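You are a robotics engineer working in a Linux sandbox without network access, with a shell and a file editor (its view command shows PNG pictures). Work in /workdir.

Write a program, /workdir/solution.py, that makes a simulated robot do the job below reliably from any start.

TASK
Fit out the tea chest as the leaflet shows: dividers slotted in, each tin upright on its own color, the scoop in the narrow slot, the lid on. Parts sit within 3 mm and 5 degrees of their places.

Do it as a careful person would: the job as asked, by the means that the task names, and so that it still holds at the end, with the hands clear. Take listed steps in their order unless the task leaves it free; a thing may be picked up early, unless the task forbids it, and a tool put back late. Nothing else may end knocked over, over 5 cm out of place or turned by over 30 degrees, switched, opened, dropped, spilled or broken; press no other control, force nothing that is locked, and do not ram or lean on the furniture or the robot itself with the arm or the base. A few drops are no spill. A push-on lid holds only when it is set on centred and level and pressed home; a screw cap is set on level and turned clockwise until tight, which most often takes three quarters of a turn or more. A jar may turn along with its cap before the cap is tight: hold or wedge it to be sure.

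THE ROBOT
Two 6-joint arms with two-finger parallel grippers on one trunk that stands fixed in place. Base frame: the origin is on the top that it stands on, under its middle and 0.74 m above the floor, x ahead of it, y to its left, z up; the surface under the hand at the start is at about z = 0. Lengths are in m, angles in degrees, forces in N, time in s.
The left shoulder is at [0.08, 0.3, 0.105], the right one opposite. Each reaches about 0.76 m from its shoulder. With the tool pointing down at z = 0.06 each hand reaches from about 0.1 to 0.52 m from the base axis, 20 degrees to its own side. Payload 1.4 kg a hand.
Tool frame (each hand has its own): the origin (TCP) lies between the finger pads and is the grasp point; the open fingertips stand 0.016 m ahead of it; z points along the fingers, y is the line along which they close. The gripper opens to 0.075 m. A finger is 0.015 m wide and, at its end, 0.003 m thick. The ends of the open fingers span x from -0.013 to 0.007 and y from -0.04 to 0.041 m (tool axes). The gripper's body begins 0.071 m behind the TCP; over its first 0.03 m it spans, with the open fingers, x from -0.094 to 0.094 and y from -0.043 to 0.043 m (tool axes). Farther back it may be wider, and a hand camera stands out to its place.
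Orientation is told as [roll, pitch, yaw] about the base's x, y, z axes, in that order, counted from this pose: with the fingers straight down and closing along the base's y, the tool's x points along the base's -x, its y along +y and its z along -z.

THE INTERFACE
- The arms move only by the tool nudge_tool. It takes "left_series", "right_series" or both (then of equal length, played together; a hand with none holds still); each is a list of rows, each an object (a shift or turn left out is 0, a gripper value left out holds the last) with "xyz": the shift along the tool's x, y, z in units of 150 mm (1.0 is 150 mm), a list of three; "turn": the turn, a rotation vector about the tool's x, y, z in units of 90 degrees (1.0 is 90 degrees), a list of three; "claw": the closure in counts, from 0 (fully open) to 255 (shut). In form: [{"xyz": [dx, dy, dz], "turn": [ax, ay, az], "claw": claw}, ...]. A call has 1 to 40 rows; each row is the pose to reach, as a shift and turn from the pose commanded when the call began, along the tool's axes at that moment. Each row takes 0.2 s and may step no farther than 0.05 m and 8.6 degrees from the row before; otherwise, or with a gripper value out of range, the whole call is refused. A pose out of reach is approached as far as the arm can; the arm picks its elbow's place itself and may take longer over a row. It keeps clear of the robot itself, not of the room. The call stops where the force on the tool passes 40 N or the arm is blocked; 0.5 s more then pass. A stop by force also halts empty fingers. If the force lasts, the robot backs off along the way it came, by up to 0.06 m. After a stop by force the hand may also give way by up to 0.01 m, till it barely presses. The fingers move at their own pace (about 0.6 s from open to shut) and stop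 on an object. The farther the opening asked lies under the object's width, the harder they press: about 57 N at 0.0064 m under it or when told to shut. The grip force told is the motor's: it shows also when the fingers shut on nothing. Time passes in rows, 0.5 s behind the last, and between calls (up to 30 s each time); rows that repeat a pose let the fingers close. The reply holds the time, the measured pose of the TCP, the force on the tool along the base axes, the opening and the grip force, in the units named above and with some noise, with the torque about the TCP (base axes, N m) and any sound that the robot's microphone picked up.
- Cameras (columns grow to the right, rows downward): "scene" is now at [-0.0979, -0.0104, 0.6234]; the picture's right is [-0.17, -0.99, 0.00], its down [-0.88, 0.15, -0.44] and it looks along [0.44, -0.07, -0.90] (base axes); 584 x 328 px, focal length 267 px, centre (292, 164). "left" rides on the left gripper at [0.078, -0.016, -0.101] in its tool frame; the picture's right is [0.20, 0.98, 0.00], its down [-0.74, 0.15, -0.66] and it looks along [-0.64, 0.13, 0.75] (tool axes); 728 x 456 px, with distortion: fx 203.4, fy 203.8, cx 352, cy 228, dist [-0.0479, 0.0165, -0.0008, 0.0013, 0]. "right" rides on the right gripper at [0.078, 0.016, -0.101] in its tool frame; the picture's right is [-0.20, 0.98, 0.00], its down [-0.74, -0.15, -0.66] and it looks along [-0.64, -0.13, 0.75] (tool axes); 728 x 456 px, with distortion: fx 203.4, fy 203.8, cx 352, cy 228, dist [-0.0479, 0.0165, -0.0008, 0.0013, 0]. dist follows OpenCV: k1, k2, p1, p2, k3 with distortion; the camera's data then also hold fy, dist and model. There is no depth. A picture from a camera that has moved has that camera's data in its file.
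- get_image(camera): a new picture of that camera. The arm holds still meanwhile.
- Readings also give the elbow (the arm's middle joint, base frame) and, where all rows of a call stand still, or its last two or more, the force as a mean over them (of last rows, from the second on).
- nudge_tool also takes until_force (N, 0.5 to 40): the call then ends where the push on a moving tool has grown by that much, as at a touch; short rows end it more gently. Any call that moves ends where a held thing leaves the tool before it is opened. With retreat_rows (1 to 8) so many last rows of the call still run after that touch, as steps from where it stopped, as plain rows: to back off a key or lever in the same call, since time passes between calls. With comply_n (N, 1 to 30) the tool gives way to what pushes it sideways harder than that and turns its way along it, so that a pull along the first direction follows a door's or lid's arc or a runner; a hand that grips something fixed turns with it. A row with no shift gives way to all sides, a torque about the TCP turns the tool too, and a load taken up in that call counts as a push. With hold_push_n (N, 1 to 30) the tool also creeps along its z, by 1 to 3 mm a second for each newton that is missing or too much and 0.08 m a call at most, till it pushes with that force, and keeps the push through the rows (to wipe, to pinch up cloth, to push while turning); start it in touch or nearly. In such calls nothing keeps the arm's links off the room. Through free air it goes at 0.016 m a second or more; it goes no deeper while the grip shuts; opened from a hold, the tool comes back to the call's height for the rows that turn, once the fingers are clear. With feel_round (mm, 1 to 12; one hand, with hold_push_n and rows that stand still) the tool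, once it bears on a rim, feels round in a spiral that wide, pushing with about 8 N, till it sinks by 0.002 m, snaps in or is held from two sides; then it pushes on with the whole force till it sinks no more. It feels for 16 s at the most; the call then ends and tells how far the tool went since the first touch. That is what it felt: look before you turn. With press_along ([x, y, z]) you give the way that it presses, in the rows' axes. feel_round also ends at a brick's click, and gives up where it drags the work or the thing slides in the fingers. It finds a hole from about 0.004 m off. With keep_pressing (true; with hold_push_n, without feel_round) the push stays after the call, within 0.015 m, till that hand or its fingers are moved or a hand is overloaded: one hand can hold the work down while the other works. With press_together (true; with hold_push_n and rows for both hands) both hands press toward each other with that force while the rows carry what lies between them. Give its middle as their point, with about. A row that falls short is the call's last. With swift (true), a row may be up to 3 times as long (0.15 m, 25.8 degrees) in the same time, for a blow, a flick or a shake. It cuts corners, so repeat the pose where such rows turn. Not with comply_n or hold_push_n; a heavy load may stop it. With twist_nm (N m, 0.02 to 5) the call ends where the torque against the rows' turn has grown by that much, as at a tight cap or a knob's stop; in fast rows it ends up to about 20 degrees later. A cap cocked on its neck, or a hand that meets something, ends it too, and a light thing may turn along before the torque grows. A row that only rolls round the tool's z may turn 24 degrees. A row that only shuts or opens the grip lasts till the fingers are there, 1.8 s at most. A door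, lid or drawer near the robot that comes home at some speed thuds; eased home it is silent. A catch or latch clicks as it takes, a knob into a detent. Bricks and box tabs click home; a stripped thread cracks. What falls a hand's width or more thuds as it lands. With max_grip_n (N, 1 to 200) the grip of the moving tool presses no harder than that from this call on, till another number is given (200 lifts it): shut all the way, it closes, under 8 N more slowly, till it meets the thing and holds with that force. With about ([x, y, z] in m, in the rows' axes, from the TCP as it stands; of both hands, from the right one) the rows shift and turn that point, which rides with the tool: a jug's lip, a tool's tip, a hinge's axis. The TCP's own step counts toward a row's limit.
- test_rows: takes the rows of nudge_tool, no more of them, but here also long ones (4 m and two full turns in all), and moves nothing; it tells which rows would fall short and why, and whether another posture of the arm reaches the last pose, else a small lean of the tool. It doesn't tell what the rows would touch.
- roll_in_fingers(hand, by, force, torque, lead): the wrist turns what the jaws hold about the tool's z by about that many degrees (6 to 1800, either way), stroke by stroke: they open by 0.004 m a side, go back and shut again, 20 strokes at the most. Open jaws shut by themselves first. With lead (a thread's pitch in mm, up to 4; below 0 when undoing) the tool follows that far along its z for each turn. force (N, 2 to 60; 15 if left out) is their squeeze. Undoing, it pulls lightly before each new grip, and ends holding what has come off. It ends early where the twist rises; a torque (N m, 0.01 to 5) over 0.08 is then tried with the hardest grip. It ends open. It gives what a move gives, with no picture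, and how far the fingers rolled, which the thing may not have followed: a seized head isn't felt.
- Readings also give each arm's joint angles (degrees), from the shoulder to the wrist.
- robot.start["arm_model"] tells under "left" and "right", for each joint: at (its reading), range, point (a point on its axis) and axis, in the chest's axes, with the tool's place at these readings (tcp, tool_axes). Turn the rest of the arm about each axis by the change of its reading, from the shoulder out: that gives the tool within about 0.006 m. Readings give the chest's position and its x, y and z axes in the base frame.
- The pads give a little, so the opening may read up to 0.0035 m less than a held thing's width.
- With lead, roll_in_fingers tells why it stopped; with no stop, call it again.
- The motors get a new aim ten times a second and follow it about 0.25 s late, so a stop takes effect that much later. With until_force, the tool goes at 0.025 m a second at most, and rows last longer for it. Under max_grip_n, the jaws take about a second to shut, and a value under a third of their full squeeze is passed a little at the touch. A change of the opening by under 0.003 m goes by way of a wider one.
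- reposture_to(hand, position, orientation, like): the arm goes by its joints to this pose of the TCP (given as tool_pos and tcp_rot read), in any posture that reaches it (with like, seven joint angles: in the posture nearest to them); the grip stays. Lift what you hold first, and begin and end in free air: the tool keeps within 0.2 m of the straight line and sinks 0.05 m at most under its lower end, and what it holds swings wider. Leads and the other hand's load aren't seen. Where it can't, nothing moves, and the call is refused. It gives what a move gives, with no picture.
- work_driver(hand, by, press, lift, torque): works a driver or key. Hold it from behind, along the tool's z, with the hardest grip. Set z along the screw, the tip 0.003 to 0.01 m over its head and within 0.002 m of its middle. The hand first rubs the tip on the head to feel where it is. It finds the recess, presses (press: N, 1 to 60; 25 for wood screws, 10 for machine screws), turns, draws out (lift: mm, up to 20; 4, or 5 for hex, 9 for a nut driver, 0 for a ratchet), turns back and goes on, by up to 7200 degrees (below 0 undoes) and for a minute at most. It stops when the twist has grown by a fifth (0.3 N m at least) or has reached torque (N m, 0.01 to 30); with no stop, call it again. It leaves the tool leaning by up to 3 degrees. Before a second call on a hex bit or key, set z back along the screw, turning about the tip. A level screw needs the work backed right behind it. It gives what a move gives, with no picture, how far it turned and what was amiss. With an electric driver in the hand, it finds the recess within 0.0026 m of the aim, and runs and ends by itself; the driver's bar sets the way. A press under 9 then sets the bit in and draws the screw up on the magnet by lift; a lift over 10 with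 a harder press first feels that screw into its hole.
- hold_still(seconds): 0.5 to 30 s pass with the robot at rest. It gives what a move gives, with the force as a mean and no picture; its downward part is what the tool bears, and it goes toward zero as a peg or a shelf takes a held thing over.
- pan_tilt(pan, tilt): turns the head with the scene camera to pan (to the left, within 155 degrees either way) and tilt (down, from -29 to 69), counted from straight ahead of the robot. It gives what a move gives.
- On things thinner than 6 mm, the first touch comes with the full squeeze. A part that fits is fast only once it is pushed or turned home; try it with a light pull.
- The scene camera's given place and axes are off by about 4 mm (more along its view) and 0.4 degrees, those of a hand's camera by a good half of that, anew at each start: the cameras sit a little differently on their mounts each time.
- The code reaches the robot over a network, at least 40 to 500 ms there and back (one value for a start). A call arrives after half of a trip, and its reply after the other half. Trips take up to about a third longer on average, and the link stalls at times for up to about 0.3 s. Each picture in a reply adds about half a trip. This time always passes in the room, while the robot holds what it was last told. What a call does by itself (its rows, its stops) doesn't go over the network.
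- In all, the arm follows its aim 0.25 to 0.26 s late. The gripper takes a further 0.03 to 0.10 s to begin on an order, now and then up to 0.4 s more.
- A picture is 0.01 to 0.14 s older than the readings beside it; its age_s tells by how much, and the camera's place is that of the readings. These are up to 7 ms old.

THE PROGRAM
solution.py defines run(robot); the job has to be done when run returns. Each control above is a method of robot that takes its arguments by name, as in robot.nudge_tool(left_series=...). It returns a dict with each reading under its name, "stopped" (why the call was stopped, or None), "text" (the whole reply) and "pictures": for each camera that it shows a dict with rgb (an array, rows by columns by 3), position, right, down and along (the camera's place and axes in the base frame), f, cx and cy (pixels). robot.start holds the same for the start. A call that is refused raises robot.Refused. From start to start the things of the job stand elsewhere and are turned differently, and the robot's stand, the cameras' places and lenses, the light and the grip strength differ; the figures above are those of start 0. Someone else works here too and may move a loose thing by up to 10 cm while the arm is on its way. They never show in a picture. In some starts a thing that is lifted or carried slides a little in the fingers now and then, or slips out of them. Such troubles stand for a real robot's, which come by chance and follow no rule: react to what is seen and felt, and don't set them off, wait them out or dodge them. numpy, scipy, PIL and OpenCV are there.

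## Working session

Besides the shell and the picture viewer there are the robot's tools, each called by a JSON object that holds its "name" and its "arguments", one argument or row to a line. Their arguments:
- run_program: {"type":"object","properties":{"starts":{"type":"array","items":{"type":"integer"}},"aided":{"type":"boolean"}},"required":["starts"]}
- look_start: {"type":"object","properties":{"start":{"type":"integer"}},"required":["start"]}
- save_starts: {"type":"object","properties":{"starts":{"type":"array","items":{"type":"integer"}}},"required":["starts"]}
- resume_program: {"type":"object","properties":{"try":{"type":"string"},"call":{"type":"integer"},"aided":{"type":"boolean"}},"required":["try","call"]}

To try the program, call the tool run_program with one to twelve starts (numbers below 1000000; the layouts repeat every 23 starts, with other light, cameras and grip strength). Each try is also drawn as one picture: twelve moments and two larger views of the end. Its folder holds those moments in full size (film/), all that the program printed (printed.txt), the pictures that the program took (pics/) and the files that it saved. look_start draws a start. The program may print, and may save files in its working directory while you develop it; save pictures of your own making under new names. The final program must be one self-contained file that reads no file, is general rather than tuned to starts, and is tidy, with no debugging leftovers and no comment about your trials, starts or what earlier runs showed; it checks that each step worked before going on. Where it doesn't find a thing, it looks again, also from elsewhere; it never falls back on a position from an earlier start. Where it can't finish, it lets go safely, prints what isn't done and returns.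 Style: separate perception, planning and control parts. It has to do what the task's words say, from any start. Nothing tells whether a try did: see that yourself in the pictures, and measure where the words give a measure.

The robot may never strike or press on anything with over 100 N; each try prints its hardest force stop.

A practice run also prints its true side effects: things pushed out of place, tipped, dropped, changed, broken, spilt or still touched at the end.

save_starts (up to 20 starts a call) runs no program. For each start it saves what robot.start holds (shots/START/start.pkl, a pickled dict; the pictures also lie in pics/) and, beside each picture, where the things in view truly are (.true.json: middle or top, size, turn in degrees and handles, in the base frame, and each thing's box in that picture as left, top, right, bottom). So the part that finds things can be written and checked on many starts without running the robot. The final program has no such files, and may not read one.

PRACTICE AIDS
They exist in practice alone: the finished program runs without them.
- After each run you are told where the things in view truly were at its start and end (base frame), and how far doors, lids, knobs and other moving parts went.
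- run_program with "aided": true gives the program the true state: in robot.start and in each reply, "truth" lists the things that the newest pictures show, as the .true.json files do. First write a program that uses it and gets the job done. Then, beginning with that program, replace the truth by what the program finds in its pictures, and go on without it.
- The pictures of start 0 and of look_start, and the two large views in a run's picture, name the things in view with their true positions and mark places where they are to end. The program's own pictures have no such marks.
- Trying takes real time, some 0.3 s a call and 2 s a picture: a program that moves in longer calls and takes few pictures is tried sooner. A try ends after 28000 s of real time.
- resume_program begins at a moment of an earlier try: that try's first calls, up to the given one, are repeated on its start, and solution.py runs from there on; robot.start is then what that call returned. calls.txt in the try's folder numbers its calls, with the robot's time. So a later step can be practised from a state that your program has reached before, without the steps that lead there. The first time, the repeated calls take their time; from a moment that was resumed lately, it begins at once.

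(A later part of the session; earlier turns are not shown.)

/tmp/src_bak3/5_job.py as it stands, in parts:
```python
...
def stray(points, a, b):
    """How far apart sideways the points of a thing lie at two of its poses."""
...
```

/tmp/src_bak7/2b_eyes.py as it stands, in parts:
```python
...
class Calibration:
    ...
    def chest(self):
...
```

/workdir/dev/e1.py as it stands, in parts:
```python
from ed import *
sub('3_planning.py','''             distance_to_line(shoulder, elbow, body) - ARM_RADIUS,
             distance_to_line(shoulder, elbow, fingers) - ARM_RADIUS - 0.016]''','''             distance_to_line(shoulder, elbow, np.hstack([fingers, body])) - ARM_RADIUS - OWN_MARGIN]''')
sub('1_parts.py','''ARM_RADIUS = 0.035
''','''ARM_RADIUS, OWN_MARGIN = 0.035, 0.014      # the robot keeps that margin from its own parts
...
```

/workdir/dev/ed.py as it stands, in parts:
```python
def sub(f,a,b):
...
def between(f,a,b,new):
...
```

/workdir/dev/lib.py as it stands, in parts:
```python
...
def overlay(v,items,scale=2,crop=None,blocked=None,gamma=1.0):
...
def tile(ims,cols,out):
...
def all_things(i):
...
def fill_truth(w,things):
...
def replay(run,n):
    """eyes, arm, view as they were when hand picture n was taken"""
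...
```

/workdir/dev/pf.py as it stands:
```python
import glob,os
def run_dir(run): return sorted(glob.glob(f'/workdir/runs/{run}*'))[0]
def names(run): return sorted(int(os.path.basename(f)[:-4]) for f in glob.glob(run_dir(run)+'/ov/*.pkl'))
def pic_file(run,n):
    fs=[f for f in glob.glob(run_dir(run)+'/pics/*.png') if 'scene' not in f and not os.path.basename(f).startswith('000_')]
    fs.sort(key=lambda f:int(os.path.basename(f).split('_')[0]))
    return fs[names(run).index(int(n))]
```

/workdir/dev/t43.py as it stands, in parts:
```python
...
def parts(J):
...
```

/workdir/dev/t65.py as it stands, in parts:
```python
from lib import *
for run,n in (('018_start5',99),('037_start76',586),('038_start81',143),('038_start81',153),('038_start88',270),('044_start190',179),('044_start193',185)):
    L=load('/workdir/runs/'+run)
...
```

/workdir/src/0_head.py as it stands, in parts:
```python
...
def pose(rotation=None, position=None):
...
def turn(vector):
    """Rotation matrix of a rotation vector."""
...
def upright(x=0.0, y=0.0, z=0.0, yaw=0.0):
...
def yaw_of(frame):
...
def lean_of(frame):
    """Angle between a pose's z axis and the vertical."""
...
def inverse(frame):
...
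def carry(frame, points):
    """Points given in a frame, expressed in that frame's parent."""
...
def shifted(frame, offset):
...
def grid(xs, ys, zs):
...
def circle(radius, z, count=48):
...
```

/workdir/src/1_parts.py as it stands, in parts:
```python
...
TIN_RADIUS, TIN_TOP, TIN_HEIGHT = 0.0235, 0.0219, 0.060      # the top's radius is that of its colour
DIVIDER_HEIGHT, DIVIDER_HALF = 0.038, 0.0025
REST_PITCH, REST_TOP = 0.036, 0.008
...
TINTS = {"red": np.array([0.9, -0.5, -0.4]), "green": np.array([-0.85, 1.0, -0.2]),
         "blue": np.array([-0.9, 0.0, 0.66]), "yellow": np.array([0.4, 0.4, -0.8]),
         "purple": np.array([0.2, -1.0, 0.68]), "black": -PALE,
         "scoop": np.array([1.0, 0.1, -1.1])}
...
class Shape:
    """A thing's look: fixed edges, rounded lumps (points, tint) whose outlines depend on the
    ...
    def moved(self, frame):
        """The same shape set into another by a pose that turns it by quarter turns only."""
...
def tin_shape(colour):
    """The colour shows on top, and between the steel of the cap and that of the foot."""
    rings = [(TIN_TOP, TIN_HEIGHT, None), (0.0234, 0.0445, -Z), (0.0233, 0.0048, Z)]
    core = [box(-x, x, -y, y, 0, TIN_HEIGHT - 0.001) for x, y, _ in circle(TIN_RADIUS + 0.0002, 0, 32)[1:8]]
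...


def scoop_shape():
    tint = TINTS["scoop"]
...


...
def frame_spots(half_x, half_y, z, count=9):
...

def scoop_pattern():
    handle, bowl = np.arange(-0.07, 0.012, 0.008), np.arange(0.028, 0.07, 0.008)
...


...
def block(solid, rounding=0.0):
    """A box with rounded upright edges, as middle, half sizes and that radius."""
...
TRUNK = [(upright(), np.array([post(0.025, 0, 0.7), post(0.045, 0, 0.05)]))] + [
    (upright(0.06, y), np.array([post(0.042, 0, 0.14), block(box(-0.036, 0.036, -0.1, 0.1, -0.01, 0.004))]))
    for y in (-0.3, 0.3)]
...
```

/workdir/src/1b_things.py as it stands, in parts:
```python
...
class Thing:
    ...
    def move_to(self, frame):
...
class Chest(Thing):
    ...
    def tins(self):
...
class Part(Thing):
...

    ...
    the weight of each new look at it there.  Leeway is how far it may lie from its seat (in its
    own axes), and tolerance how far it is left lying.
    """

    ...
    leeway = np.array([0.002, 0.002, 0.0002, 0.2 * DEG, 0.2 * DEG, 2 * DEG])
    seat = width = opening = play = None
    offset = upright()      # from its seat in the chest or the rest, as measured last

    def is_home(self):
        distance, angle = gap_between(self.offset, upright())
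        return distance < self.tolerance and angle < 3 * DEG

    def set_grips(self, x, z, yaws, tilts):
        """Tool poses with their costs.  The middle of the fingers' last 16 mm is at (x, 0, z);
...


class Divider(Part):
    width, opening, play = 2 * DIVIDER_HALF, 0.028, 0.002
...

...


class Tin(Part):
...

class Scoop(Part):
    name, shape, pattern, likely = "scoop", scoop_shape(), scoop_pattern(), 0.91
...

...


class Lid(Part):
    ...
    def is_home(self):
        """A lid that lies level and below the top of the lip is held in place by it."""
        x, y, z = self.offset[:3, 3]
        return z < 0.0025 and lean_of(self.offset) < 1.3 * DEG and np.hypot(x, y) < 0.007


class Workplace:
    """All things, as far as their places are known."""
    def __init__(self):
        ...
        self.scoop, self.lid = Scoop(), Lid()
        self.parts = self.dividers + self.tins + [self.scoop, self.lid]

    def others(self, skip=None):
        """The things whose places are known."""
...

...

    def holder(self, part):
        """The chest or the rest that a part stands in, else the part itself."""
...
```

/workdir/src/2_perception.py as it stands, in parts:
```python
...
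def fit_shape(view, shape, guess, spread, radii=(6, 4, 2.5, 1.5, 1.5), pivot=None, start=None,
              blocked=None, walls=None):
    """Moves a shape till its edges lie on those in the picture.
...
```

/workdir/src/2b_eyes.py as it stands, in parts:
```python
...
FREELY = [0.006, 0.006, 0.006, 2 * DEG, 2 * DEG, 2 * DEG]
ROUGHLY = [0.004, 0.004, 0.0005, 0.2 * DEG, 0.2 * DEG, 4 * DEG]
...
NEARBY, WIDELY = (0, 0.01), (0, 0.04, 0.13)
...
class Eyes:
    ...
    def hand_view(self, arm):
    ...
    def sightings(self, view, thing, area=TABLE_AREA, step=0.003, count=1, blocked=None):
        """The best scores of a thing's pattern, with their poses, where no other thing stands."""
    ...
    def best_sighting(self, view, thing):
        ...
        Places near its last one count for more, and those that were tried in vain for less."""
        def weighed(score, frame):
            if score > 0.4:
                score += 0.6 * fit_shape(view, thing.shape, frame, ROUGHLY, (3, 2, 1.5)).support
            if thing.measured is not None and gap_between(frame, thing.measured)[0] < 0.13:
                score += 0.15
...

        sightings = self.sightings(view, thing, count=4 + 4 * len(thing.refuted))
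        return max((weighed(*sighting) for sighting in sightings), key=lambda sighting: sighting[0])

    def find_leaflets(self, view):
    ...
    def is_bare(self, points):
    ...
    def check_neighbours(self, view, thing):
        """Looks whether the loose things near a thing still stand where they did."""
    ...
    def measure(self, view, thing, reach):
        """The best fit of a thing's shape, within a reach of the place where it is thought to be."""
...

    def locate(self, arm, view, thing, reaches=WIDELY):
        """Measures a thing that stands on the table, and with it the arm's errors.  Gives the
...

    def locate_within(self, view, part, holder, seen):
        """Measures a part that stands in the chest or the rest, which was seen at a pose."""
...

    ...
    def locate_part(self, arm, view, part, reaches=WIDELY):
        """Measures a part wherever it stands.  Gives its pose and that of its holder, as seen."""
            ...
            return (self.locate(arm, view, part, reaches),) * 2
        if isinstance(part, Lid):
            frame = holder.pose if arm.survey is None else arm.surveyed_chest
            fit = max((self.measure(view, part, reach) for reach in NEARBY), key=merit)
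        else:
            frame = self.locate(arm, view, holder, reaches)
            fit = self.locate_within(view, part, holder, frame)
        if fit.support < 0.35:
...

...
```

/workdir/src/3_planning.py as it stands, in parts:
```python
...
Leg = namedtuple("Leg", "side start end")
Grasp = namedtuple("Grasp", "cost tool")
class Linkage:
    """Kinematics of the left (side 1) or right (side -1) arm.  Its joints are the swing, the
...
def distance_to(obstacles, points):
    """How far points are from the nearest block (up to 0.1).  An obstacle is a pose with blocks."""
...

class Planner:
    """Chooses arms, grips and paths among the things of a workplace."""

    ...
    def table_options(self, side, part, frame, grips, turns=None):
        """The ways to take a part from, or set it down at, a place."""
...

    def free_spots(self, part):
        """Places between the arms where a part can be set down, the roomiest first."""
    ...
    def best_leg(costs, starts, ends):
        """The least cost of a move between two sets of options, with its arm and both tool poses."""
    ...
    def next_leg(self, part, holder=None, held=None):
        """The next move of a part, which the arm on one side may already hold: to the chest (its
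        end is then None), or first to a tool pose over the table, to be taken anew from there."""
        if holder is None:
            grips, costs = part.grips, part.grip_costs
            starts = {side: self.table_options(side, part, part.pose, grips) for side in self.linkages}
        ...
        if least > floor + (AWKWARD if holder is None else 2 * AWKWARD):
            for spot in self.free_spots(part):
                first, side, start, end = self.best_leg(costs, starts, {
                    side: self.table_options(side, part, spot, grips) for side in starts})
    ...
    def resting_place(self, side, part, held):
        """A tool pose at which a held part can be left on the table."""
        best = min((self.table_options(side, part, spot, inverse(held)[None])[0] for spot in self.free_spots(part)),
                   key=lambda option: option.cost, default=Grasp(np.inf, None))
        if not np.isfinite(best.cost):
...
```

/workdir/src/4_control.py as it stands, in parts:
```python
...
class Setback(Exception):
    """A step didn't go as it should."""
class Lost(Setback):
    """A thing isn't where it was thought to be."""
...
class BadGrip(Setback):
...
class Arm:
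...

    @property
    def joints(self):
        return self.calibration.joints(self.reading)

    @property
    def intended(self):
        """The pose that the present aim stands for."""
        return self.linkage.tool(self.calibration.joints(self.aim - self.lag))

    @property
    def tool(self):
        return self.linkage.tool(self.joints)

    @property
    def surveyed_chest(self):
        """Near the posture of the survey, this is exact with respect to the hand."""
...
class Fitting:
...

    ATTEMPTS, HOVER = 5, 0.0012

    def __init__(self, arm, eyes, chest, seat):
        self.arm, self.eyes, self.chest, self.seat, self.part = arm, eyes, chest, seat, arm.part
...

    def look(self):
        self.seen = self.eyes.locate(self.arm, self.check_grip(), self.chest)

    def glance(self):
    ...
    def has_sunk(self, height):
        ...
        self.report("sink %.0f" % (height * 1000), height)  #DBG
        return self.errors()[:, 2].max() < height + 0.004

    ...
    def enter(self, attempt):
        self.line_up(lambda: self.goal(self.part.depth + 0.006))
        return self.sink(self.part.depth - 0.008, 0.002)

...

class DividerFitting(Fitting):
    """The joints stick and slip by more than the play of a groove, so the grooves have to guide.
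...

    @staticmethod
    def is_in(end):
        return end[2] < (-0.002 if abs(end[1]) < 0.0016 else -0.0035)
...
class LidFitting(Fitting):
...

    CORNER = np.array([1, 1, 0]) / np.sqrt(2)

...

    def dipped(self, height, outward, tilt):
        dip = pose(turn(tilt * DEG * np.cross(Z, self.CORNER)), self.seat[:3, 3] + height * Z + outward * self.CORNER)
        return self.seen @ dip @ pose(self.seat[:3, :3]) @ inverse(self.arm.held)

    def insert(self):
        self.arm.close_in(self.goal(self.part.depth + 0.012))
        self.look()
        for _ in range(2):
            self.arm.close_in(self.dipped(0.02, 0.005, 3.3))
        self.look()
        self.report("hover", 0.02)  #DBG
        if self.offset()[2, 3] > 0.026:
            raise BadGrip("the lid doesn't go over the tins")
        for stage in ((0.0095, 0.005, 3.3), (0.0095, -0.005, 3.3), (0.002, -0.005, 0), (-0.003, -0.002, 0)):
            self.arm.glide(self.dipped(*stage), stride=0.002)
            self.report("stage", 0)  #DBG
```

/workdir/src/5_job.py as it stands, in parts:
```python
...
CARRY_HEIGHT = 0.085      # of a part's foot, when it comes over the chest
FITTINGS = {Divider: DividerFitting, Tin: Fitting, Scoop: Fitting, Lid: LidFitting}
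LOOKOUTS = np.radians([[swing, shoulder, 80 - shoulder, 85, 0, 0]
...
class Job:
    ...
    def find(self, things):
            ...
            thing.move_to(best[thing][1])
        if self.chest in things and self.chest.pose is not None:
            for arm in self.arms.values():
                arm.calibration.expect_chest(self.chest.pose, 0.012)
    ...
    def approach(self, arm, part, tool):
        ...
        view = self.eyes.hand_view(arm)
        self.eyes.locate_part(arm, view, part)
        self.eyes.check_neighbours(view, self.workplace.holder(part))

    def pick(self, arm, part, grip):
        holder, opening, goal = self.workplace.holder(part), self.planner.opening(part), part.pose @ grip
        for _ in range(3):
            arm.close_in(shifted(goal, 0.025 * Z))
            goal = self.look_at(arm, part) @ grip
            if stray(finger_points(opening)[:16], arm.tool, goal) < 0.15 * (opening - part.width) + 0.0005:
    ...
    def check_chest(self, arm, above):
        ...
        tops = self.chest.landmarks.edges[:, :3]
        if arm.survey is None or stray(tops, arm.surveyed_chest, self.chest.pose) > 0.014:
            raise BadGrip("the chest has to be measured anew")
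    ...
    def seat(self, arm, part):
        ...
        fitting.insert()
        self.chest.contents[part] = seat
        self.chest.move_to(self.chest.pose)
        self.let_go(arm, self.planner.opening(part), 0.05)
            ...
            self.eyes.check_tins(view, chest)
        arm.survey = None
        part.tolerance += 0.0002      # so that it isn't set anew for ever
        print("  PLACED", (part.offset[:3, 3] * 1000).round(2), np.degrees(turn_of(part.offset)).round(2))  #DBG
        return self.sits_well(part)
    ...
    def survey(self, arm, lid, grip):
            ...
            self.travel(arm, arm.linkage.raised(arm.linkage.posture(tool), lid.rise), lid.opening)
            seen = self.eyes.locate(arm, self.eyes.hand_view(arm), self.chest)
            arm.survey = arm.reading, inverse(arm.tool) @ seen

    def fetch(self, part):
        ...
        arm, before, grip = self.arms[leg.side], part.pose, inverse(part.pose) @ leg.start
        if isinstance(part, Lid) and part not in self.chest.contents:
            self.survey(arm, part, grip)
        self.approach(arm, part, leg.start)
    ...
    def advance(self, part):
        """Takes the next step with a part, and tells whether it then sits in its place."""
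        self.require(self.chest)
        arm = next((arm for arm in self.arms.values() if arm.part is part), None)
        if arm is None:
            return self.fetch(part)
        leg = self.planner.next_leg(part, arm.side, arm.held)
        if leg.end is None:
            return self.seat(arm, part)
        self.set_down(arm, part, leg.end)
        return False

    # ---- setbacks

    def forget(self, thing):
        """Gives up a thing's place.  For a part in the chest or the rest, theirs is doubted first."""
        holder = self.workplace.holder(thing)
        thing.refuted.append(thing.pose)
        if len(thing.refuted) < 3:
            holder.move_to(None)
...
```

View /workdir/view/a.png

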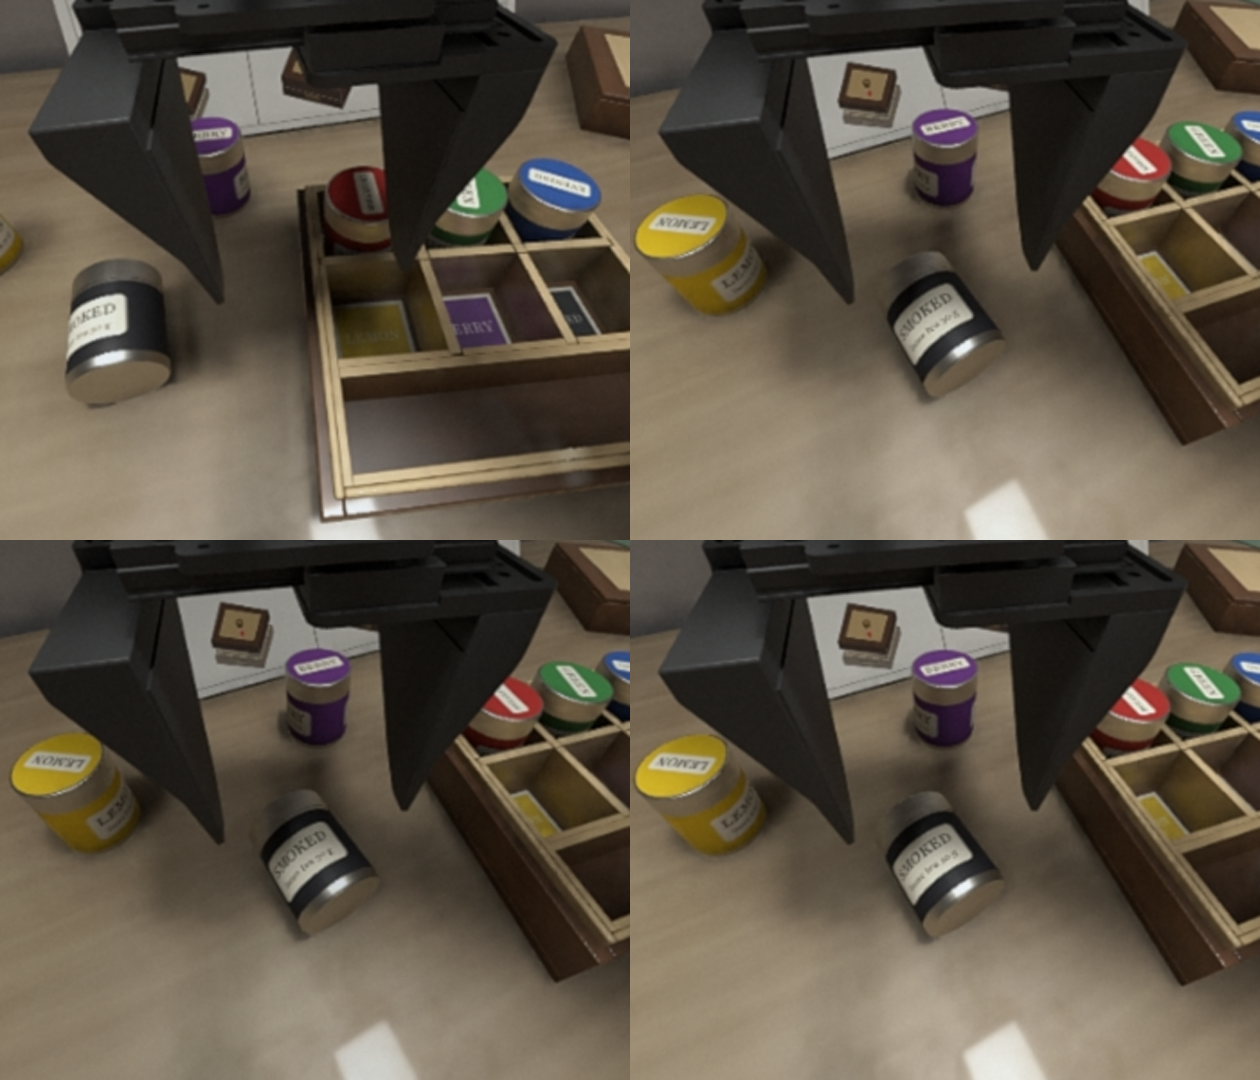

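```bash
cd /workdir/dev; cat t44.py | head -40; cat harness.py; cat ed.py
```

```text
"""plan all layouts from truth"""
from lib import *
import lib,io,contextlib
from multiprocessing import Pool
def one(i):
    w=Workplace(); fill_truth(w,all_things(i)); P=Planner(w,{s:Linkage(s) for s in (1,-1)},lambda p:True); out=[]
    for part in w.parts:
        if part.pose is None or w.chest.pose is None: out.append('  ?  '); w.rest.contents.pop(part,None); continue
        s=io.StringIO()
        try:
            with contextlib.redirect_stdout(s): leg=P.next_leg(part)
            t=s.getvalue().split(); out.append(('L' if leg.side>0 else 'R')+('*' if leg.end is not None else ' ')+f'{float(t[-1]):4.1f}')
        except Setback: out.append('FAIL  ')
        w.rest.contents.pop(part,None); w.chest.contents[part]=part.seat; w.chest.move_to(w.chest.pose)
    return f'{i:2d} '+' | '.join(out)
if __name__=='__main__':
    with Pool(2) as p: print('\n'.join(p.map(one,range(23))))
import pickle, time, numpy as np
class Spy:
    """Wraps the robot and records every call."""
    def __init__(s,robot):
        s._r=robot; s.start=robot.start; s.Refused=robot.Refused
        s._f=open('log.pkl','wb'); s._n=0; s._dump('start',{},robot.start)
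    def _dump(s,name,kw,r):
        r=dict(r); r['pictures']={c:{k:v for k,v in p.items() if k!='rgb'} for c,p in r.get('pictures',{}).items()}
        pickle.dump((s._n,name,kw,r),s._f); s._f.flush()
    def note(s,tag,data):
        pickle.dump((s._n,'note',tag,data),s._f); s._f.flush()
    def __getattr__(s,name):
        f=getattr(s._r,name)
        def g(**kw):
            s._n+=1
            if s._n>620: raise RuntimeError('dev cap')
            r=f(**kw); s._dump(name,kw,r)
            for l in r.get('text','').split('\n'):
                if any(w in l.lower() for w in ('sound','heard','stopped','reach','left the')): print(f'  !! {s._n}',l[:200])
            return r
        return g
def load(d):
    out=[]
    with open(d+'/log.pkl','rb') as f:
        while True:
            try: out.append(pickle.load(f))
            except EOFError: return out
def sub(f,a,b):
    f='/workdir/src/'+f; s=open(f).read(); assert s.count(a)==1,(f,s.count(a),a); open(f,'w').write(s.replace(a,b))
def between(f,a,b,new):
    f='/workdir/src/'+f; s=open(f).read(); assert s.count(a)==1,(f,s.count(a),a); i=s.index(a); j=s.index(b,i+1) if b else len(s); open(f,'w').write(s[:i]+new+s[j:])
```

```bash
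cd /workdir/dev; cat > v.py <<'EOF'
from lib import *
eyes,arm,v=replay('044_start188',341)
w=eyes.workplace; lid=w.lid
held=inverse(arm.tool)@lid.pose; w.chest.contents.pop(lid); lid.pose=shifted(lid.pose,0.045*Z)
P=Planner(w,{s:a.linkage for s,a in eyes.arms.items()},lambda p:True)
sp=P.free_spots(lid); print(len(sp))
print([(s[:2,3].round(2).tolist(),round(yaw_of(s)/DEG),round(P.table_options(1,lid,s,inverse(held)[None])[0].cost,1)) for s in sp])
print([(t.name,t.pose[:2,3]) for t in w.others() if t not in w.chest.contents])
EOF
python3 v.py
```

```text
74
[([0.44, -0.22], 60, np.float64(inf)), ([0.4, -0.26], 60, np.float64(inf)), ([0.44, -0.26], 0, np.float64(inf)), ([0.44, -0.26], 60, np.float64(inf)), ([0.44, -0.26], 120, np.float64(inf)), ([0.36, -0.3], 30, np.float64(inf)), ([0.4, -0.3], 60, np.float64(inf)), ([0.4, -0.3], 150, np.float64(inf)), ([0.44, -0.3], 30, np.float64(inf)), ([0.44, -0.3], 90, np.float64(inf)), ([0.44, -0.3], 150, np.float64(inf)), ([0.32, -0.34], 120, np.float64(inf)), ([0.36, -0.34], 30, np.float64(inf)), ([0.36, -0.34], 90, np.float64(inf)), ([0.36, -0.34], 150, np.float64(inf)), ([0.4, -0.34], 30, np.float64(inf)), ([0.4, -0.34], 90, np.float64(inf)), ([0.4, -0.34], 150, np.float64(inf)), ([0.44, -0.34], 0, np.float64(inf)), ([0.44, -0.34], 60, np.float64(inf)), ([0.44, -0.34], 120, np.float64(inf)), ([0.28, -0.38], 0, np.float64(inf)), ([0.28, -0.38], 90, np.float64(inf)), ([0.32, -0.38], 0, np.float64(inf)), ([0.32, -0.38], 60, np.float64(inf)), ([0.32, -0.38], 120, np.float64(inf)), ([0.36, -0.3], 120, np.float64(inf)), ([0.36, -0.38], 30, np.float64(inf)), ([0.36, -0.38], 90, np.float64(inf)), ([0.36, -0.38], 150, np.float64(inf)), ([0.24, -0.38], 90, np.float64(inf)), ([0.4, -0.38], 30, np.float64(inf)), ([0.4, -0.38], 90, np.float64(inf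)), ([0.4, -0.38], 150, np.float64(inf)), ([0.44, -0.38], 30, np.float64(inf)), ([0.44, -0.38], 90, np.float64(inf)), ([0.44, -0.38], 150, np.float64(inf)), ([0.28, -0.42], 0, np.float64(inf)), ([0.28, -0.42], 60, np.float64(inf)), ([0.28, -0.42], 120, np.float64(inf)), ([0.24, -0.42], 90, np.float64(inf)), ([0.32, -0.42], 30, np.float64(inf)), ([0.32, -0.42], 90, np.float64(inf)), ([0.32, -0.42], 150, np.float64(inf)), ([0.36, -0.42], 30, np.float64(inf)), ([0.36, -0.42], 90, np.float64(inf)), ([0.36, -0.42], 150, np.float64(inf)), ([0.4, -0.42], 30, np.float64(inf)), ([0.4, -0.42], 90, np.float64(inf)), ([0.4, -0.42], 150, np.float64(inf)), ([0.44, -0.42], 30, np.float64(inf)), ([0.44, -0.42], 90, np.float64(inf)), ([0.44, -0.42], 150, np.float64(inf)), ([0.4, -0.3], 90, np.float64(inf)), ([0.4, -0.26], 90, np.float64(inf)), ([0.4, -0.22], 90, np.float64(inf)), ([0.4, -0.3], 0, np.float64(inf)), ([0.28, -0.34], 120, np.float64(inf)), ([0.4, -0.26], 30, np.float64(inf)), ([0.44, -0.22], 120, np.float64(inf)), ([0.4, -0.22], 150, np.float64(inf)), ([0.24, -0.42], 150, np.float64(inf)), ([0.44, -0.22], 90, np.float64(inf)), ([0.32, -0.34], 0, np.float64(inf)), ([0.4, -0.26], 120, np.float64(inf)), ([0.32, -0.34], 60, np.float64(inf)), ([0.4, -0.18], 120, np.float64(inf)), ([0.36, -0.1], 30, np.float64(inf)), ([0.32, -0.3], 120, np.float64(inf)), ([0.44, -0.18], 150, np.float64(inf)), ([0.4, -0.14], 90, np.float64(inf)), ([0.4, -0.18], 90, np.float64(inf)), ([0.4, -0.18], 30, np.float64(inf)), ([0.36, -0.26], 30, np.float64(inf))]
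[('chest', array([0.336, 0.141])), ('divider rest', array([ 0.199, -0.162])), ('leaflet', array([0.51, 0.12])), ('leaflet', array([0.51 , 0.905])), ('leaflet', array([ 0.505, -0.88 ])), ('lid', array([0.335, 0.143]))]
```

```bash
cd /workdir/dev; cat > /tmp/e.py <<'EOF'
from ed import *
# ---- shapes
sub('1_parts.py', """DIVIDER_HEIGHT, DIVIDER_HALF""", """TIN_BAND = (0.0048, 0.0445)      # a tin's side shows its colour between these heights
LYING = pose(turn(np.pi / 2 * Y), [-TIN_HEIGHT / 2, 0, TIN_RADIUS])      # a fallen tin, with its cap toward x
DIVIDER_HEIGHT, DIVIDER_HALF""")
sub('1_parts.py', "(0.0234, 0.0445, -Z), (0.0233, 0.0048, Z)]", "(0.0234, TIN_BAND[1], -Z), (0.0233, TIN_BAND[0], Z)]")
sub('1_parts.py', """def scoop_shape():""", """def fallen_tin_shape(colour):
    rims = [circle(TIN_RADIUS, z) for z in (0, *TIN_BAND, TIN_HEIGHT)]
    drums = zip(map(np.vstack, zip(rims, rims[1:])), (None, TINTS[colour], None))
    return (tin_shape(colour) + Shape(lumps=drums)).moved(LYING)


def scoop_shape():""")
sub('1_parts.py', """def scoop_pattern():""", """def fallen_tin_pattern(colour):
    \"\"\"Two rings of its colour, between which the label may or may not show.\"\"\"
    def on_top(heights):
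        return carry(LYING, np.vstack([circle(TIN_RADIUS, z, 16)[6:11] for z in heights]))

    return [(colour, 0.9, on_top([0.008, 0.04])), (colour, 0.2, on_top([0.018, 0.03])),
            (colour, -0.3, on_top([0.053])), (colour, -0.6, frame_spots(0.042, 0.036, TIN_RADIUS, 5))]


def scoop_pattern():""")
# ---- things
sub('1b_things.py', """    seat = width = opening = play = None
    offset = upright()      # from its seat in the chest or the rest, as measured last
""", """    seat = width = opening = play = None
    offset = upright()      # from its seat in the chest or the rest, as measured last
    tries = 0      # how often it has been set into the chest
    fallen = None      # stands in for it while it lies on its side
""")
sub('1b_things.py', """        return distance < self.tolerance and angle < 3 * DEG
""", """        return distance < self.tolerance + 0.0002 * self.tries and angle < 3 * DEG
""")
sub('1b_things.py', """own axes), and tolerance how far it is left lying.
""", """own axes), and tolerance how far it is left lying, which grows so that it isn't set anew for ever.
""")
sub('1b_things.py', """class Scoop(Part):""", """class FallenTin(Part):
    \"\"\"It is taken at a slant, so that the hand can stand it up.\"\"\"

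    width, opening, turns, errors = Tin.width, Tin.opening, (0,), (0.002, 5 * DEG)
    yaws, lookalikes = np.radians(range(0, 360, 15)), [upright(sum(TIN_BAND) - TIN_HEIGHT, yaw=np.pi)]
    blocks = np.array([block(box(-TIN_HEIGHT / 2, TIN_HEIGHT / 2, -TIN_RADIUS, TIN_RADIUS, 0, 2 * TIN_RADIUS))])

    def __init__(self, tin):
        super().__init__()
        self.name, self.tin, self.pose = "fallen " + tin.name, tin, tin.pose
        self.shape, self.pattern = fallen_tin_shape(tin.colour), fallen_tin_pattern(tin.colour)
        self.set_grips(0.018, TIN_RADIUS + 0.001, [0, 180], [-39, -36, -33, -30, -15, 0, 15, 30, 39, 42, 45])
        self.grip_costs = 0.2 * np.array(self.grip_costs)


class Scoop(Part):""")
sub('1b_things.py', """        \"\"\"A lid that lies level and below the top of the lip is held in place by it.\"\"\"
        x, y, z = self.offset[:3, 3]
        return z < 0.0025 and lean_of(self.offset) < 1.3 * DEG and np.hypot(x, y) < 0.007
""", """        \"\"\"A lid whose sides all lie below the top of the lip is held in place by it.\"\"\"
        x, y, z = self.offset[:3, 3]
        return z + 0.09 * lean_of(self.offset) < 0.0035 and np.hypot(x, y) < 0.007
""")
between('1b_things.py', "    def others(self, skip=None):", "    def holder(self, part):", '''    @property
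    def things(self):
        return [self.chest, self.rest, *self.leaflets, *(part.fallen or part for part in self.parts)]

    def others(self, skip=None):
        """The things whose places are known."""
        return [thing for thing in self.things if thing is not skip and thing.pose is not None]

    def obstacles(self, skip=None):
        """Things count where they are known to be, or else where they were measured last."""
        places = [(thing.measured if thing.pose is None else thing.pose, thing.blocks)
                  for thing in self.things if thing is not skip]
        return [(frame, blocks) for frame, blocks in places if frame is not None]

''')
sub('1b_things.py', """        self.parts = self.dividers + self.tins + [self.scoop, self.lid]
""", """        self.parts = self.dividers + self.tins + [self.scoop, self.lid]
        self.left_end = 0.0      # the y up to which the job's own things have been found
""")
# ---- planning
between('3_planning.py', "    def free_spots(self, part):", "    @staticmethod\n    def best_leg", '''    def righting_options(self, side, fallen, grips):
        """The ways to stand a fallen tin up on the table."""
        options = [self.table_options(side, fallen.tin, spot, inverse(LYING) @ grips)
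                   for spot in thinned(self.free_spots(fallen.tin), 15)]
        return [min(column, key=lambda option: option.cost) for column in zip(*options)]

    def free_spots(self, part, left_end=0.2):
        """Places where a part can be set down, the roomiest first."""
        obstacles, spots = self.workplace.obstacles(part) + TRUNK, []
        for x, y, _ in grid(np.arange(0.12, 0.47, 0.04), np.arange(-0.42, left_end, 0.04), [0]):
            for yaw in [0] if isinstance(part, Tin) else np.radians(range(0, 360 // len(part.turns), 30)):
                outline = part.outline(upright(x, y, 0, yaw))
                room = distance_to(obstacles, outline).min()
                if room > 0.02 and self.is_bare(outline * [1, 1, 0]):
                    spots.append((min(room, 0.05) - 0.03 * np.hypot(x - 0.28, y), upright(x, y, 0, yaw)))
        return [spot for _, spot in sorted(spots, key=lambda entry: -entry[0])]

''')
sub('3_planning.py', """class Planner:""", """def thinned(items, count):
    return items[::max(1, len(items) // count)]


class Planner:""")
sub('3_planning.py', "            for spot in self.free_spots(part):\n                first,", "            for spot in thinned(self.free_spots(part), 60):\n                first,")
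between('3_planning.py', "        if holder is None:\n            grips, costs = part.grips", "        floor = ", '''        finish = self.righting_options if isinstance(part, FallenTin) else self.seat_options
        if holder is None:
            grips, costs = part.grips, part.grip_costs
            starts = {side: self.table_options(side, part, part.pose, grips) for side in self.linkages}
        else:
            grips, costs, starts = inverse(held)[None], [0], {holder: [Grasp(0, None)]}
        ends = {side: finish(side, part, part.grips) for side in self.linkages}
        least, side, start, _ = self.best_leg(costs, starts,
                                              ends if holder is None else {holder: finish(holder, part, grips)})
        leg = Leg(side, start, None)
''')
sub('3_planning.py', """        best = min((self.table_options(side, part, spot, inverse(held)[None])[0] for spot in self.free_spots(part)),
""", """        spots = self.free_spots(part, max(0.2, self.workplace.left_end - 0.05))
        best = min((self.table_options(side, part, spot, inverse(held)[None])[0] for spot in spots),
""")
# ---- control
sub('4_control.py', "    ATTEMPTS, HOVER = 5, 0.0012\n", "    ATTEMPTS, HOVER = 5, 0.0012\n    FIRST_STEP, SLACK = 0.008, 0.004      # how far it goes in at first, and by how much it may seem to fall short\n")
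sub('4_control.py', "max() < height + 0.004", "max() < height + self.SLACK")
sub('4_control.py', "self.sink(self.part.depth - 0.008, 0.002)", "self.sink(self.part.depth - self.FIRST_STEP, 0.002)")
sub('4_control.py', """class DividerFitting(Fitting):""", '''class ScoopFitting(Fitting):
    """In the shade of the slot, the scoop's handle tells little of its slant."""

    FIRST_STEP, SLACK = 0.018, 0.011


class DividerFitting(Fitting):''')
between('4_control.py', "    CORNER = np.array([1, 1, 0])", "    def look(self):\n        self.check_grip()\n        self.seen = self.arm.surveyed", "")
between('4_control.py', "    def dipped(self, height", None, '''    def dipped(self, height, outward, tilt):
        corner = (-1) ** self.part.tries * (X + Y) / np.sqrt(2)
        dip = pose(turn(tilt * DEG * np.cross(Z, corner)), self.seat[:3, 3] + height * Z + outward * corner)
        return self.seen @ dip @ pose(self.seat[:3, :3]) @ inverse(self.arm.held)

    def insert(self):
        self.arm.close_in(self.goal(self.part.depth + 0.012))
        self.look()
        for _ in range(2):
            self.arm.close_in(self.dipped(0.02, 0.006, 4))
        self.look()
        self.report("hover", 0.02)  #DBG
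        if self.offset()[2, 3] > 0.026:
            raise BadGrip("the lid doesn't go over the tins")
        for stage in ((0.0095, 0.006, 4), (0.0095, -0.0055, 4.5), (0.002, -0.0055, 0), (-0.003, -0.002, 0)):
            self.arm.glide(self.dipped(*stage), stride=0.002)
            self.report("stage", 0)  #DBG
''')
sub('5_job.py', "Scoop: Fitting", "Scoop: ScoopFitting")
EOF
PYTHONPATH=.:$PYTHONPATH python3 /tmp/e.py; cat > t66.py <<'EOF'
"""feasibility of standing up fallen tins"""
from lib import *
import io,contextlib,time
from multiprocessing import Pool
def one(i):
    rng=np.random.default_rng(i); w=Workplace(); fill_truth(w,all_things(i%23)); P=Planner(w,{s:Linkage(s) for s in (1,-1)},lambda p:True)
    if any(t.pose is None for t in (w.chest,*w.tins)): return f'{i} ?'
    k=rng.integers(6)
    for part in w.parts[:3+k]:
        w.rest.contents.pop(part,None); w.chest.contents[part]=part.seat
    w.chest.move_to(w.chest.pose); tin=w.tins[k]; f=tin.fallen=FallenTin(tin)
    for _ in range(200):
        p=tin.pose[:2,3]+rng.uniform(0,0.7)*(w.chest.pose[:2,3]-tin.pose[:2,3])+rng.normal(size=2)*0.03
        f.pose=upright(*p,0,rng.uniform(0,2*np.pi)); room=distance_to(w.obstacles(f)+TRUNK,f.outline(f.pose)).min()
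        if room>0.0: break
    out=f'{i} at {p.round(2)} yaw {yaw_of(f.pose)/DEG:4.0f} room {room*1000:3.0f}'; t0=time.time()
    for _ in range(3):
        s=io.StringIO()
        try:
            with contextlib.redirect_stdout(s): leg=P.next_leg(f)
        except Setback: return out+' FAIL'
        g=inverse(f.pose)@leg.start
        out+=' | '+('L' if leg.side>0 else 'R')+('*' if leg.end is not None else ' ')+f'{float(s.getvalue().split()[-1]):4.1f} tilt {np.degrees(np.arcsin(-leg.start[2,0])):3.0f}'
        if leg.end is None: break
        f.pose=leg.end@inverse(g)
    tin.fallen=None
    with contextlib.redirect_stdout(s): leg=P.next_leg(tin,leg.side,inverse(g)@LYING)
    return out+f' then {"relay" if leg.end is not None else "seat"} {s.getvalue().split()[-1]}  {time.time()-t0:.0f}s'
if __name__=='__main__':
    with Pool(2) as p: print('\n'.join(p.map(one,range(40))))
EOF
time python3 t66.py
```

```text
0 at [0.41 0.1 ] yaw  -67 room  30 | L* 9.1 tilt  15 | R  6.5 tilt  42 then relay 6.77  15s
1 at [0.2  0.28] yaw  119 room  31 | L* 9.2 tilt  -0 | L  6.4 tilt  42 then relay 7.3  20s
2 at [ 0.37 -0.14] yaw   99 room   3 | L  6.4 tilt  42 then relay 7.36  22s
3 at [0.36 0.03] yaw   34 room  84 | R* 9.2 tilt  15 | L  6.4 tilt  42 then relay 6.78  25s
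4 at [0.18 0.16] yaw  -46 room   9 FAIL
5 at [0.34 0.13] yaw -115 room   6 | L*10.3 tilt  -0 | L  6.3 tilt  42 then relay 6.79  9s
6 at [0.36 0.02] yaw   19 room  46 | R* 9.0 tilt  15 | L  6.4 tilt  42 then relay 6.88  16s
7 at [0.35 0.26] yaw   -2 room  12 FAIL
8 at [0.39 0.28] yaw   39 room 100 | L*10.3 tilt  -0 | L  6.8 tilt  42 then relay 6.96  20s
9 at [0.15 0.36] yaw -102 room  24 FAIL
10 at [0.41 0.2 ] yaw -175 room   6 FAIL
11 at [0.23 0.05] yaw -119 room  27 | R  6.3 tilt  42 then relay 6.67  9s
12 at [0.41 0.33] yaw  169 room  58 | L  6.6 tilt  42 then relay 6.86  11s
13 at [ 0.2  -0.09] yaw   89 room  24 | L  6.4 tilt  42 then relay 6.93  17s
14 at [ 0.22 -0.14] yaw  168 room  48 | L  6.7 tilt  42 then relay 6.77  17s
15 at [ 0.44 -0.19] yaw  165 room  55 | R  6.5 tilt  42 then relay 7.64  12s
16 at [0.46 0.32] yaw -136 room  28 | L* 9.1 tilt  15 | L  6.3 tilt  42 then relay 7.05  17s
17 at [0.47 0.22] yaw   77 room  27 | L* 9.1 tilt  -0 | L  6.3 tilt  42 then relay 6.88  11s
18 at [0.36 0.17] yaw  -11 room  16 | L*14.9 tilt  -0 | R  6.4 tilt  42 then seat 7.9  8s
19 at [ 0.35 -0.01] yaw  112 room  48 | L  6.4 tilt  42 then relay 6.77  17s
20 at [ 0.38 -0.1 ] yaw  147 room 100 | L  6.4 tilt  42 then relay 13.81  9s
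21 at [0.25 0.29] yaw -133 room   8 | L* 9.3 tilt  -0 | R  6.4 tilt  42 then relay 6.8  19s
22 at [ 0.12 -0.17] yaw  165 room  13 FAIL
23 at [0.29 0.04] yaw   23 room   3 FAIL
24 at [0.21 0.24] yaw -157 room  20 | L* 9.1 tilt  -0 | L  6.4 tilt  42 then relay 7.3  20s
25 at [ 0.15 -0.18] yaw  127 room   9 | L  7.2 tilt  42 then relay 6.75  12s
26 at [0.42 0.16] yaw  -67 room 100 | L* 9.1 tilt  -0 | R  6.4 tilt  42 then relay 6.64  17s
27 at [0.16 0.07] yaw  -25 room  35 | R  7.8 tilt  42 then relay 7.02  14s
28 at [0.19 0.16] yaw  -24 room  16 | L*15.3 tilt  15 | R  6.6 tilt  42 then relay 6.84  21s
29 at [0.37 0.01] yaw   47 room  65 | R* 9.0 tilt  15 | L  6.4 tilt  42 then relay 6.85  24s
30 at [0.4  0.07] yaw -140 room   2 FAIL
31 at [0.37 0.34] yaw -116 room  47 | L  6.9 tilt  42 then relay 6.74  10s
32 at [0.26 0.33] yaw -113 room  17 | L* 9.1 tilt  -0 | L  6.6 tilt  42 then relay 6.82  13s
33 at [0.2  0.46] yaw  144 room   4 | L  7.7 tilt -36 then relay 7.39  13s
34 at [0.21 0.01] yaw  140 room  50 | R* 9.1 tilt  -0 | R  6.3 tilt  42 then relay 6.67  14s
35 at [0.11 0.14] yaw  -34 room  26 | R* 9.0 tilt  15 | R  6.3 tilt  42 then relay 6.73  14s
36 at [ 0.35 -0.08] yaw -114 room  11 | R*10.2 tilt  -0 | R  7.3 tilt  42 then relay 6.88  16s
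37 at [ 0.19 -0.15] yaw  115 room  31 | L  6.3 tilt  42 then relay 6.77  6s
38 at [0.45 0.03] yaw  -24 room  15 | L*10.6 tilt  30 | R  6.8 tilt  42 then relay 6.61  15s
39 at [0.44 0.4 ] yaw -157 room  24 | L  6.3 tilt  42 then relay 6.74  4s
real	4m47.421s
user	8m58.627s
sys	0m2.105s
```

```bash
cd /workdir/dev; cat > /tmp/e.py <<'EOF'
from ed import *
sub('1b_things.py', """    width, opening, turns, errors = Tin.width, Tin.opening, (0,), (0.002, 5 * DEG)
""", """    width, opening, turns, errors, enough = Tin.width, 0.061, (0,), (0.002, 5 * DEG), 0.6
""")
sub('1b_things.py', """        self.set_grips(0.018, TIN_RADIUS + 0.001, [0, 180], [-39, -36, -33, -30, -15, 0, 15, 30, 39, 42, 45])
        self.grip_costs = 0.2 * np.array(self.grip_costs)
""", """        self.add_grips(0.019, TIN_RADIUS + 0.001, [0, 180], [-39, -36, -33, 39, 42, 45])
        for x in (-0.018, 0, 0.018):
            self.add_grips(x, TIN_RADIUS + 0.003, [0, 180], [-15, 0, 15, 30])
""")
between('1b_things.py', "    def set_grips(self", "class Divider(Part)", '''    def add_grips(self, x, z, yaws, tilts):
        """Tool poses with their costs.  The middle of the fingers' last 16 mm is at (x, 0, z);
        the hand's camera is toward the yaw, and the hand leans that way by the tilt."""
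        self.grips = np.array([*self.grips, *(
            upright(x, 0, z, yaw * DEG) @ pose(turn(tilt * DEG * Y) @ np.diag([1.0, -1, -1]))
            @ pose(position=-0.008 * Z) for yaw in yaws for tilt in tilts)])
        self.grip_costs += tuple((tilt / (24 if tilt > 0 else 16)) ** 2 for _ in yaws for tilt in tilts)


''')
s=open('/workdir/src/1b_things.py').read().replace('self.set_grips(','self.add_grips('); open('/workdir/src/1b_things.py','w').write(s)
sub('1b_things.py', "    seat = width = opening = play = None\n", "    seat = width = opening = play = None\n    grips = grip_costs = ()\n")
# eyes
sub('2b_eyes.py', """        def weighed(score, frame):
            if score > 0.4:
                score += 0.6 * fit_shape(view, thing.shape, frame, ROUGHLY, (3, 2, 1.5)).support
""", """        def weighed(shape, score, frame):
            if score > 0.4:
                score += 0.6 * fit_shape(view, shape, frame, ROUGHLY, (3, 2, 1.5)).support
""")
sub('2b_eyes.py', """        sightings = self.sightings(view, thing, count=4 + 4 * len(thing.refuted))
        return max((weighed(*sighting) for sighting in sightings), key=lambda sighting: sighting[0])
""", """        thing.fallen = None
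        forms = [thing, FallenTin(thing)] if isinstance(thing, Tin) and thing.refuted else [thing]
        return max((weighed(form.shape, *sighting) for form in forms
                    for sighting in self.sightings(view, form, count=4 + 4 * len(thing.refuted))),
                   key=lambda sighting: sighting[0])
""".replace("        thing.fallen = None\n",""))
sub('2b_eyes.py', """    def locate_within(self, view, part, holder, seen):""", '''    def has_fallen(self, arm, view, tin):
        """Looks whether a tin lies on its side, and if so notes where."""
        tin.fallen = FallenTin(tin)
        try:
            self.locate(arm, view, tin.fallen, WIDELY[1:])
        except Lost:
            tin.fallen = None
        return tin.fallen is not None

    def locate_within(self, view, part, holder, seen):''')
between('2b_eyes.py', "        if isinstance(part, Lid):\n            frame = holder.pose if", "        else:\n            frame = self.locate(arm, view, holder", '''        if isinstance(part, Lid):
            frame, fit = arm.surveyed_chest, self.measure_nearby(view, part)
''')
sub('2b_eyes.py', "    def locate(self, arm, view, thing, reaches=WIDELY):", '''    def measure_nearby(self, view, thing):
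        return max((self.measure(view, thing, reach) for reach in NEARBY), key=merit)

    def survey(self, arm, view):
        """Notes the chest's pose with respect to the hand.  A lid on it tells that pose instead."""
        chest, lid = self.workplace.chest, self.workplace.lid
        if lid in chest.contents:
            fit = self.measure_nearby(view, lid)
            if fit.support < 0.35:
                raise Lost(lid)
            seen = fit.pose @ inverse(chest.contents[lid] @ lid.offset)
        else:
            seen = self.locate(arm, view, chest)
        arm.survey = arm.reading, inverse(arm.tool) @ seen

    def locate(self, arm, view, thing, reaches=WIDELY):''')
EOF
PYTHONPATH=.:$PYTHONPATH python3 /tmp/e.py
```

```text
(no output)
```

```bash
cd /workdir/dev; cat > /tmp/e.py <<'EOF'
from ed import *
sub('2b_eyes.py', """            frame, fit = arm.surveyed_chest, self.measure_nearby(view, part)
""", """            frame = holder.pose if arm.survey is None else arm.surveyed_chest
            fit = self.measure_nearby(view, part)
""")
sub('2b_eyes.py', """            seen = self.locate(arm, view, chest)
        arm.survey""", """            seen, lid.tries = self.locate(arm, view, chest), 0
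        arm.survey""")
sub('1b_things.py', "    tries = 0      # how often it has been set into the chest\n", "    tries = 0      # how often it has been set into the chest; for the lid, since the chest was measured\n")
sub('5_job.py', """        self.eyes.locate_part(arm, view, part)
        self.eyes.check_neighbours(view, self.workplace.holder(part))
""", """        try:
            self.eyes.locate_part(arm, view, part)
        except Lost:
            if isinstance(part, Tin) and part not in self.chest.contents and self.eyes.has_fallen(arm, view, part):
                raise Setback(f"the {part.name} has fallen over") from None
            raise
        self.eyes.check_neighbours(view, self.workplace.holder(part))
""")
sub('5_job.py', "        if arm.survey is None or stray(", "        if arm.survey is None or arm.part.tries > 1 or stray(")
sub('5_job.py', """        arm.survey = None
        part.tolerance += 0.0002      # so that it isn't set anew for ever
""", "")
sub('5_job.py', """        self.chest.contents[part] = seat
""", """        self.chest.contents[part], part.tries = seat, part.tries + 1
""")
sub('5_job.py', """            seen = self.eyes.locate(arm, self.eyes.hand_view(arm), self.chest)
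            arm.survey = arm.reading, inverse(arm.tool) @ seen
""", """            self.eyes.survey(arm, self.eyes.hand_view(arm))
""")
sub('5_job.py', "        if isinstance(part, Lid) and part not in self.chest.contents:\n", "        if isinstance(part, Lid):\n")
between('5_job.py', "        self.require(self.chest)\n        arm = next", "    # ---- setbacks", '''        self.require(self.chest)
        part = part.fallen or part
        arm = next((arm for arm in self.arms.values() if arm.part is part), None)
        if arm is None:
            return self.fetch(part)
        leg = self.planner.next_leg(part, arm.side, arm.held)
        if leg.end is not None:
            self.set_down(arm, part, leg.end)
        elif isinstance(part, FallenTin):
            arm.part, arm.held, part.tin.fallen = part.tin, arm.held @ LYING, None
        else:
            return self.seat(arm, part)
        return False

''')
sub('5_job.py', """        holder = self.workplace.holder(thing)
        thing.refuted.append(thing.pose)
""", """        place = thing.pose
        if isinstance(thing, FallenTin):
            thing, thing.tin.fallen = thing.tin, None
        holder = self.workplace.holder(thing)
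        thing.refuted.append(place)
""".replace("            thing, thing.tin.fallen = thing.tin, None\n","            thing = thing.tin\n            thing.fallen = None\n"))
sub('5_job.py', """        if self.chest in things and self.chest.pose is not None:
""", """        self.workplace.left_end = max([self.workplace.left_end] + [thing.pose[1, 3] for thing in things
                                                                   if thing.pose is not None])
        if self.chest in things and self.chest.pose is not None:
""")
EOF
PYTHONPATH=.:$PYTHONPATH python3 /tmp/e.py; cat > v.py <<'EOF'
from lib import *
import debug
ims=[]
for n in (182,195,223,251):
    eyes,arm,v=replay('044_start190',n); tin=eyes.workplace.tins[3]
    ok=eyes.has_fallen(arm,v,tin); f=tin.fallen
    print(n,ok,ok and (f.pose[:3,3],yaw_of(f.pose)/DEG))
    if ok:
        fit=eyes.measure(v,f,0); print(fit.support,fit.points)
        for L in f.lookalikes: g=fit_shape(v,f.shape,fit.pose@L,FREELY); print('  flipped',g.support,g.points)
        ims.append(overlay(v,[(f.shape,fit.pose)],3,crop=(160,130)))
tile(ims,2,'/workdir/view/a.png')
EOF
python3 v.py
```

```text
182 True (array([0.332, 0.021, 0.   ]), np.float64(4.652712253908624))
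0.8171875 71
  flipped 0.4981521739130434 57
195 True (array([0.332, 0.022, 0.   ]), np.float64(5.319851925142472))
0.7598628751264471 67
  flipped 0.5643557794273596 61
223 True (array([0.332, 0.022, 0.   ]), np.float64(5.278585020589825))
0.7844217151848937 69
  flipped 0.5643557794273596 61
251 True (array([0.332, 0.021, 0.   ]), np.float64(5.3474599454837115))
0.769529054737552 68
  flipped 0.5597826086956522 61
```

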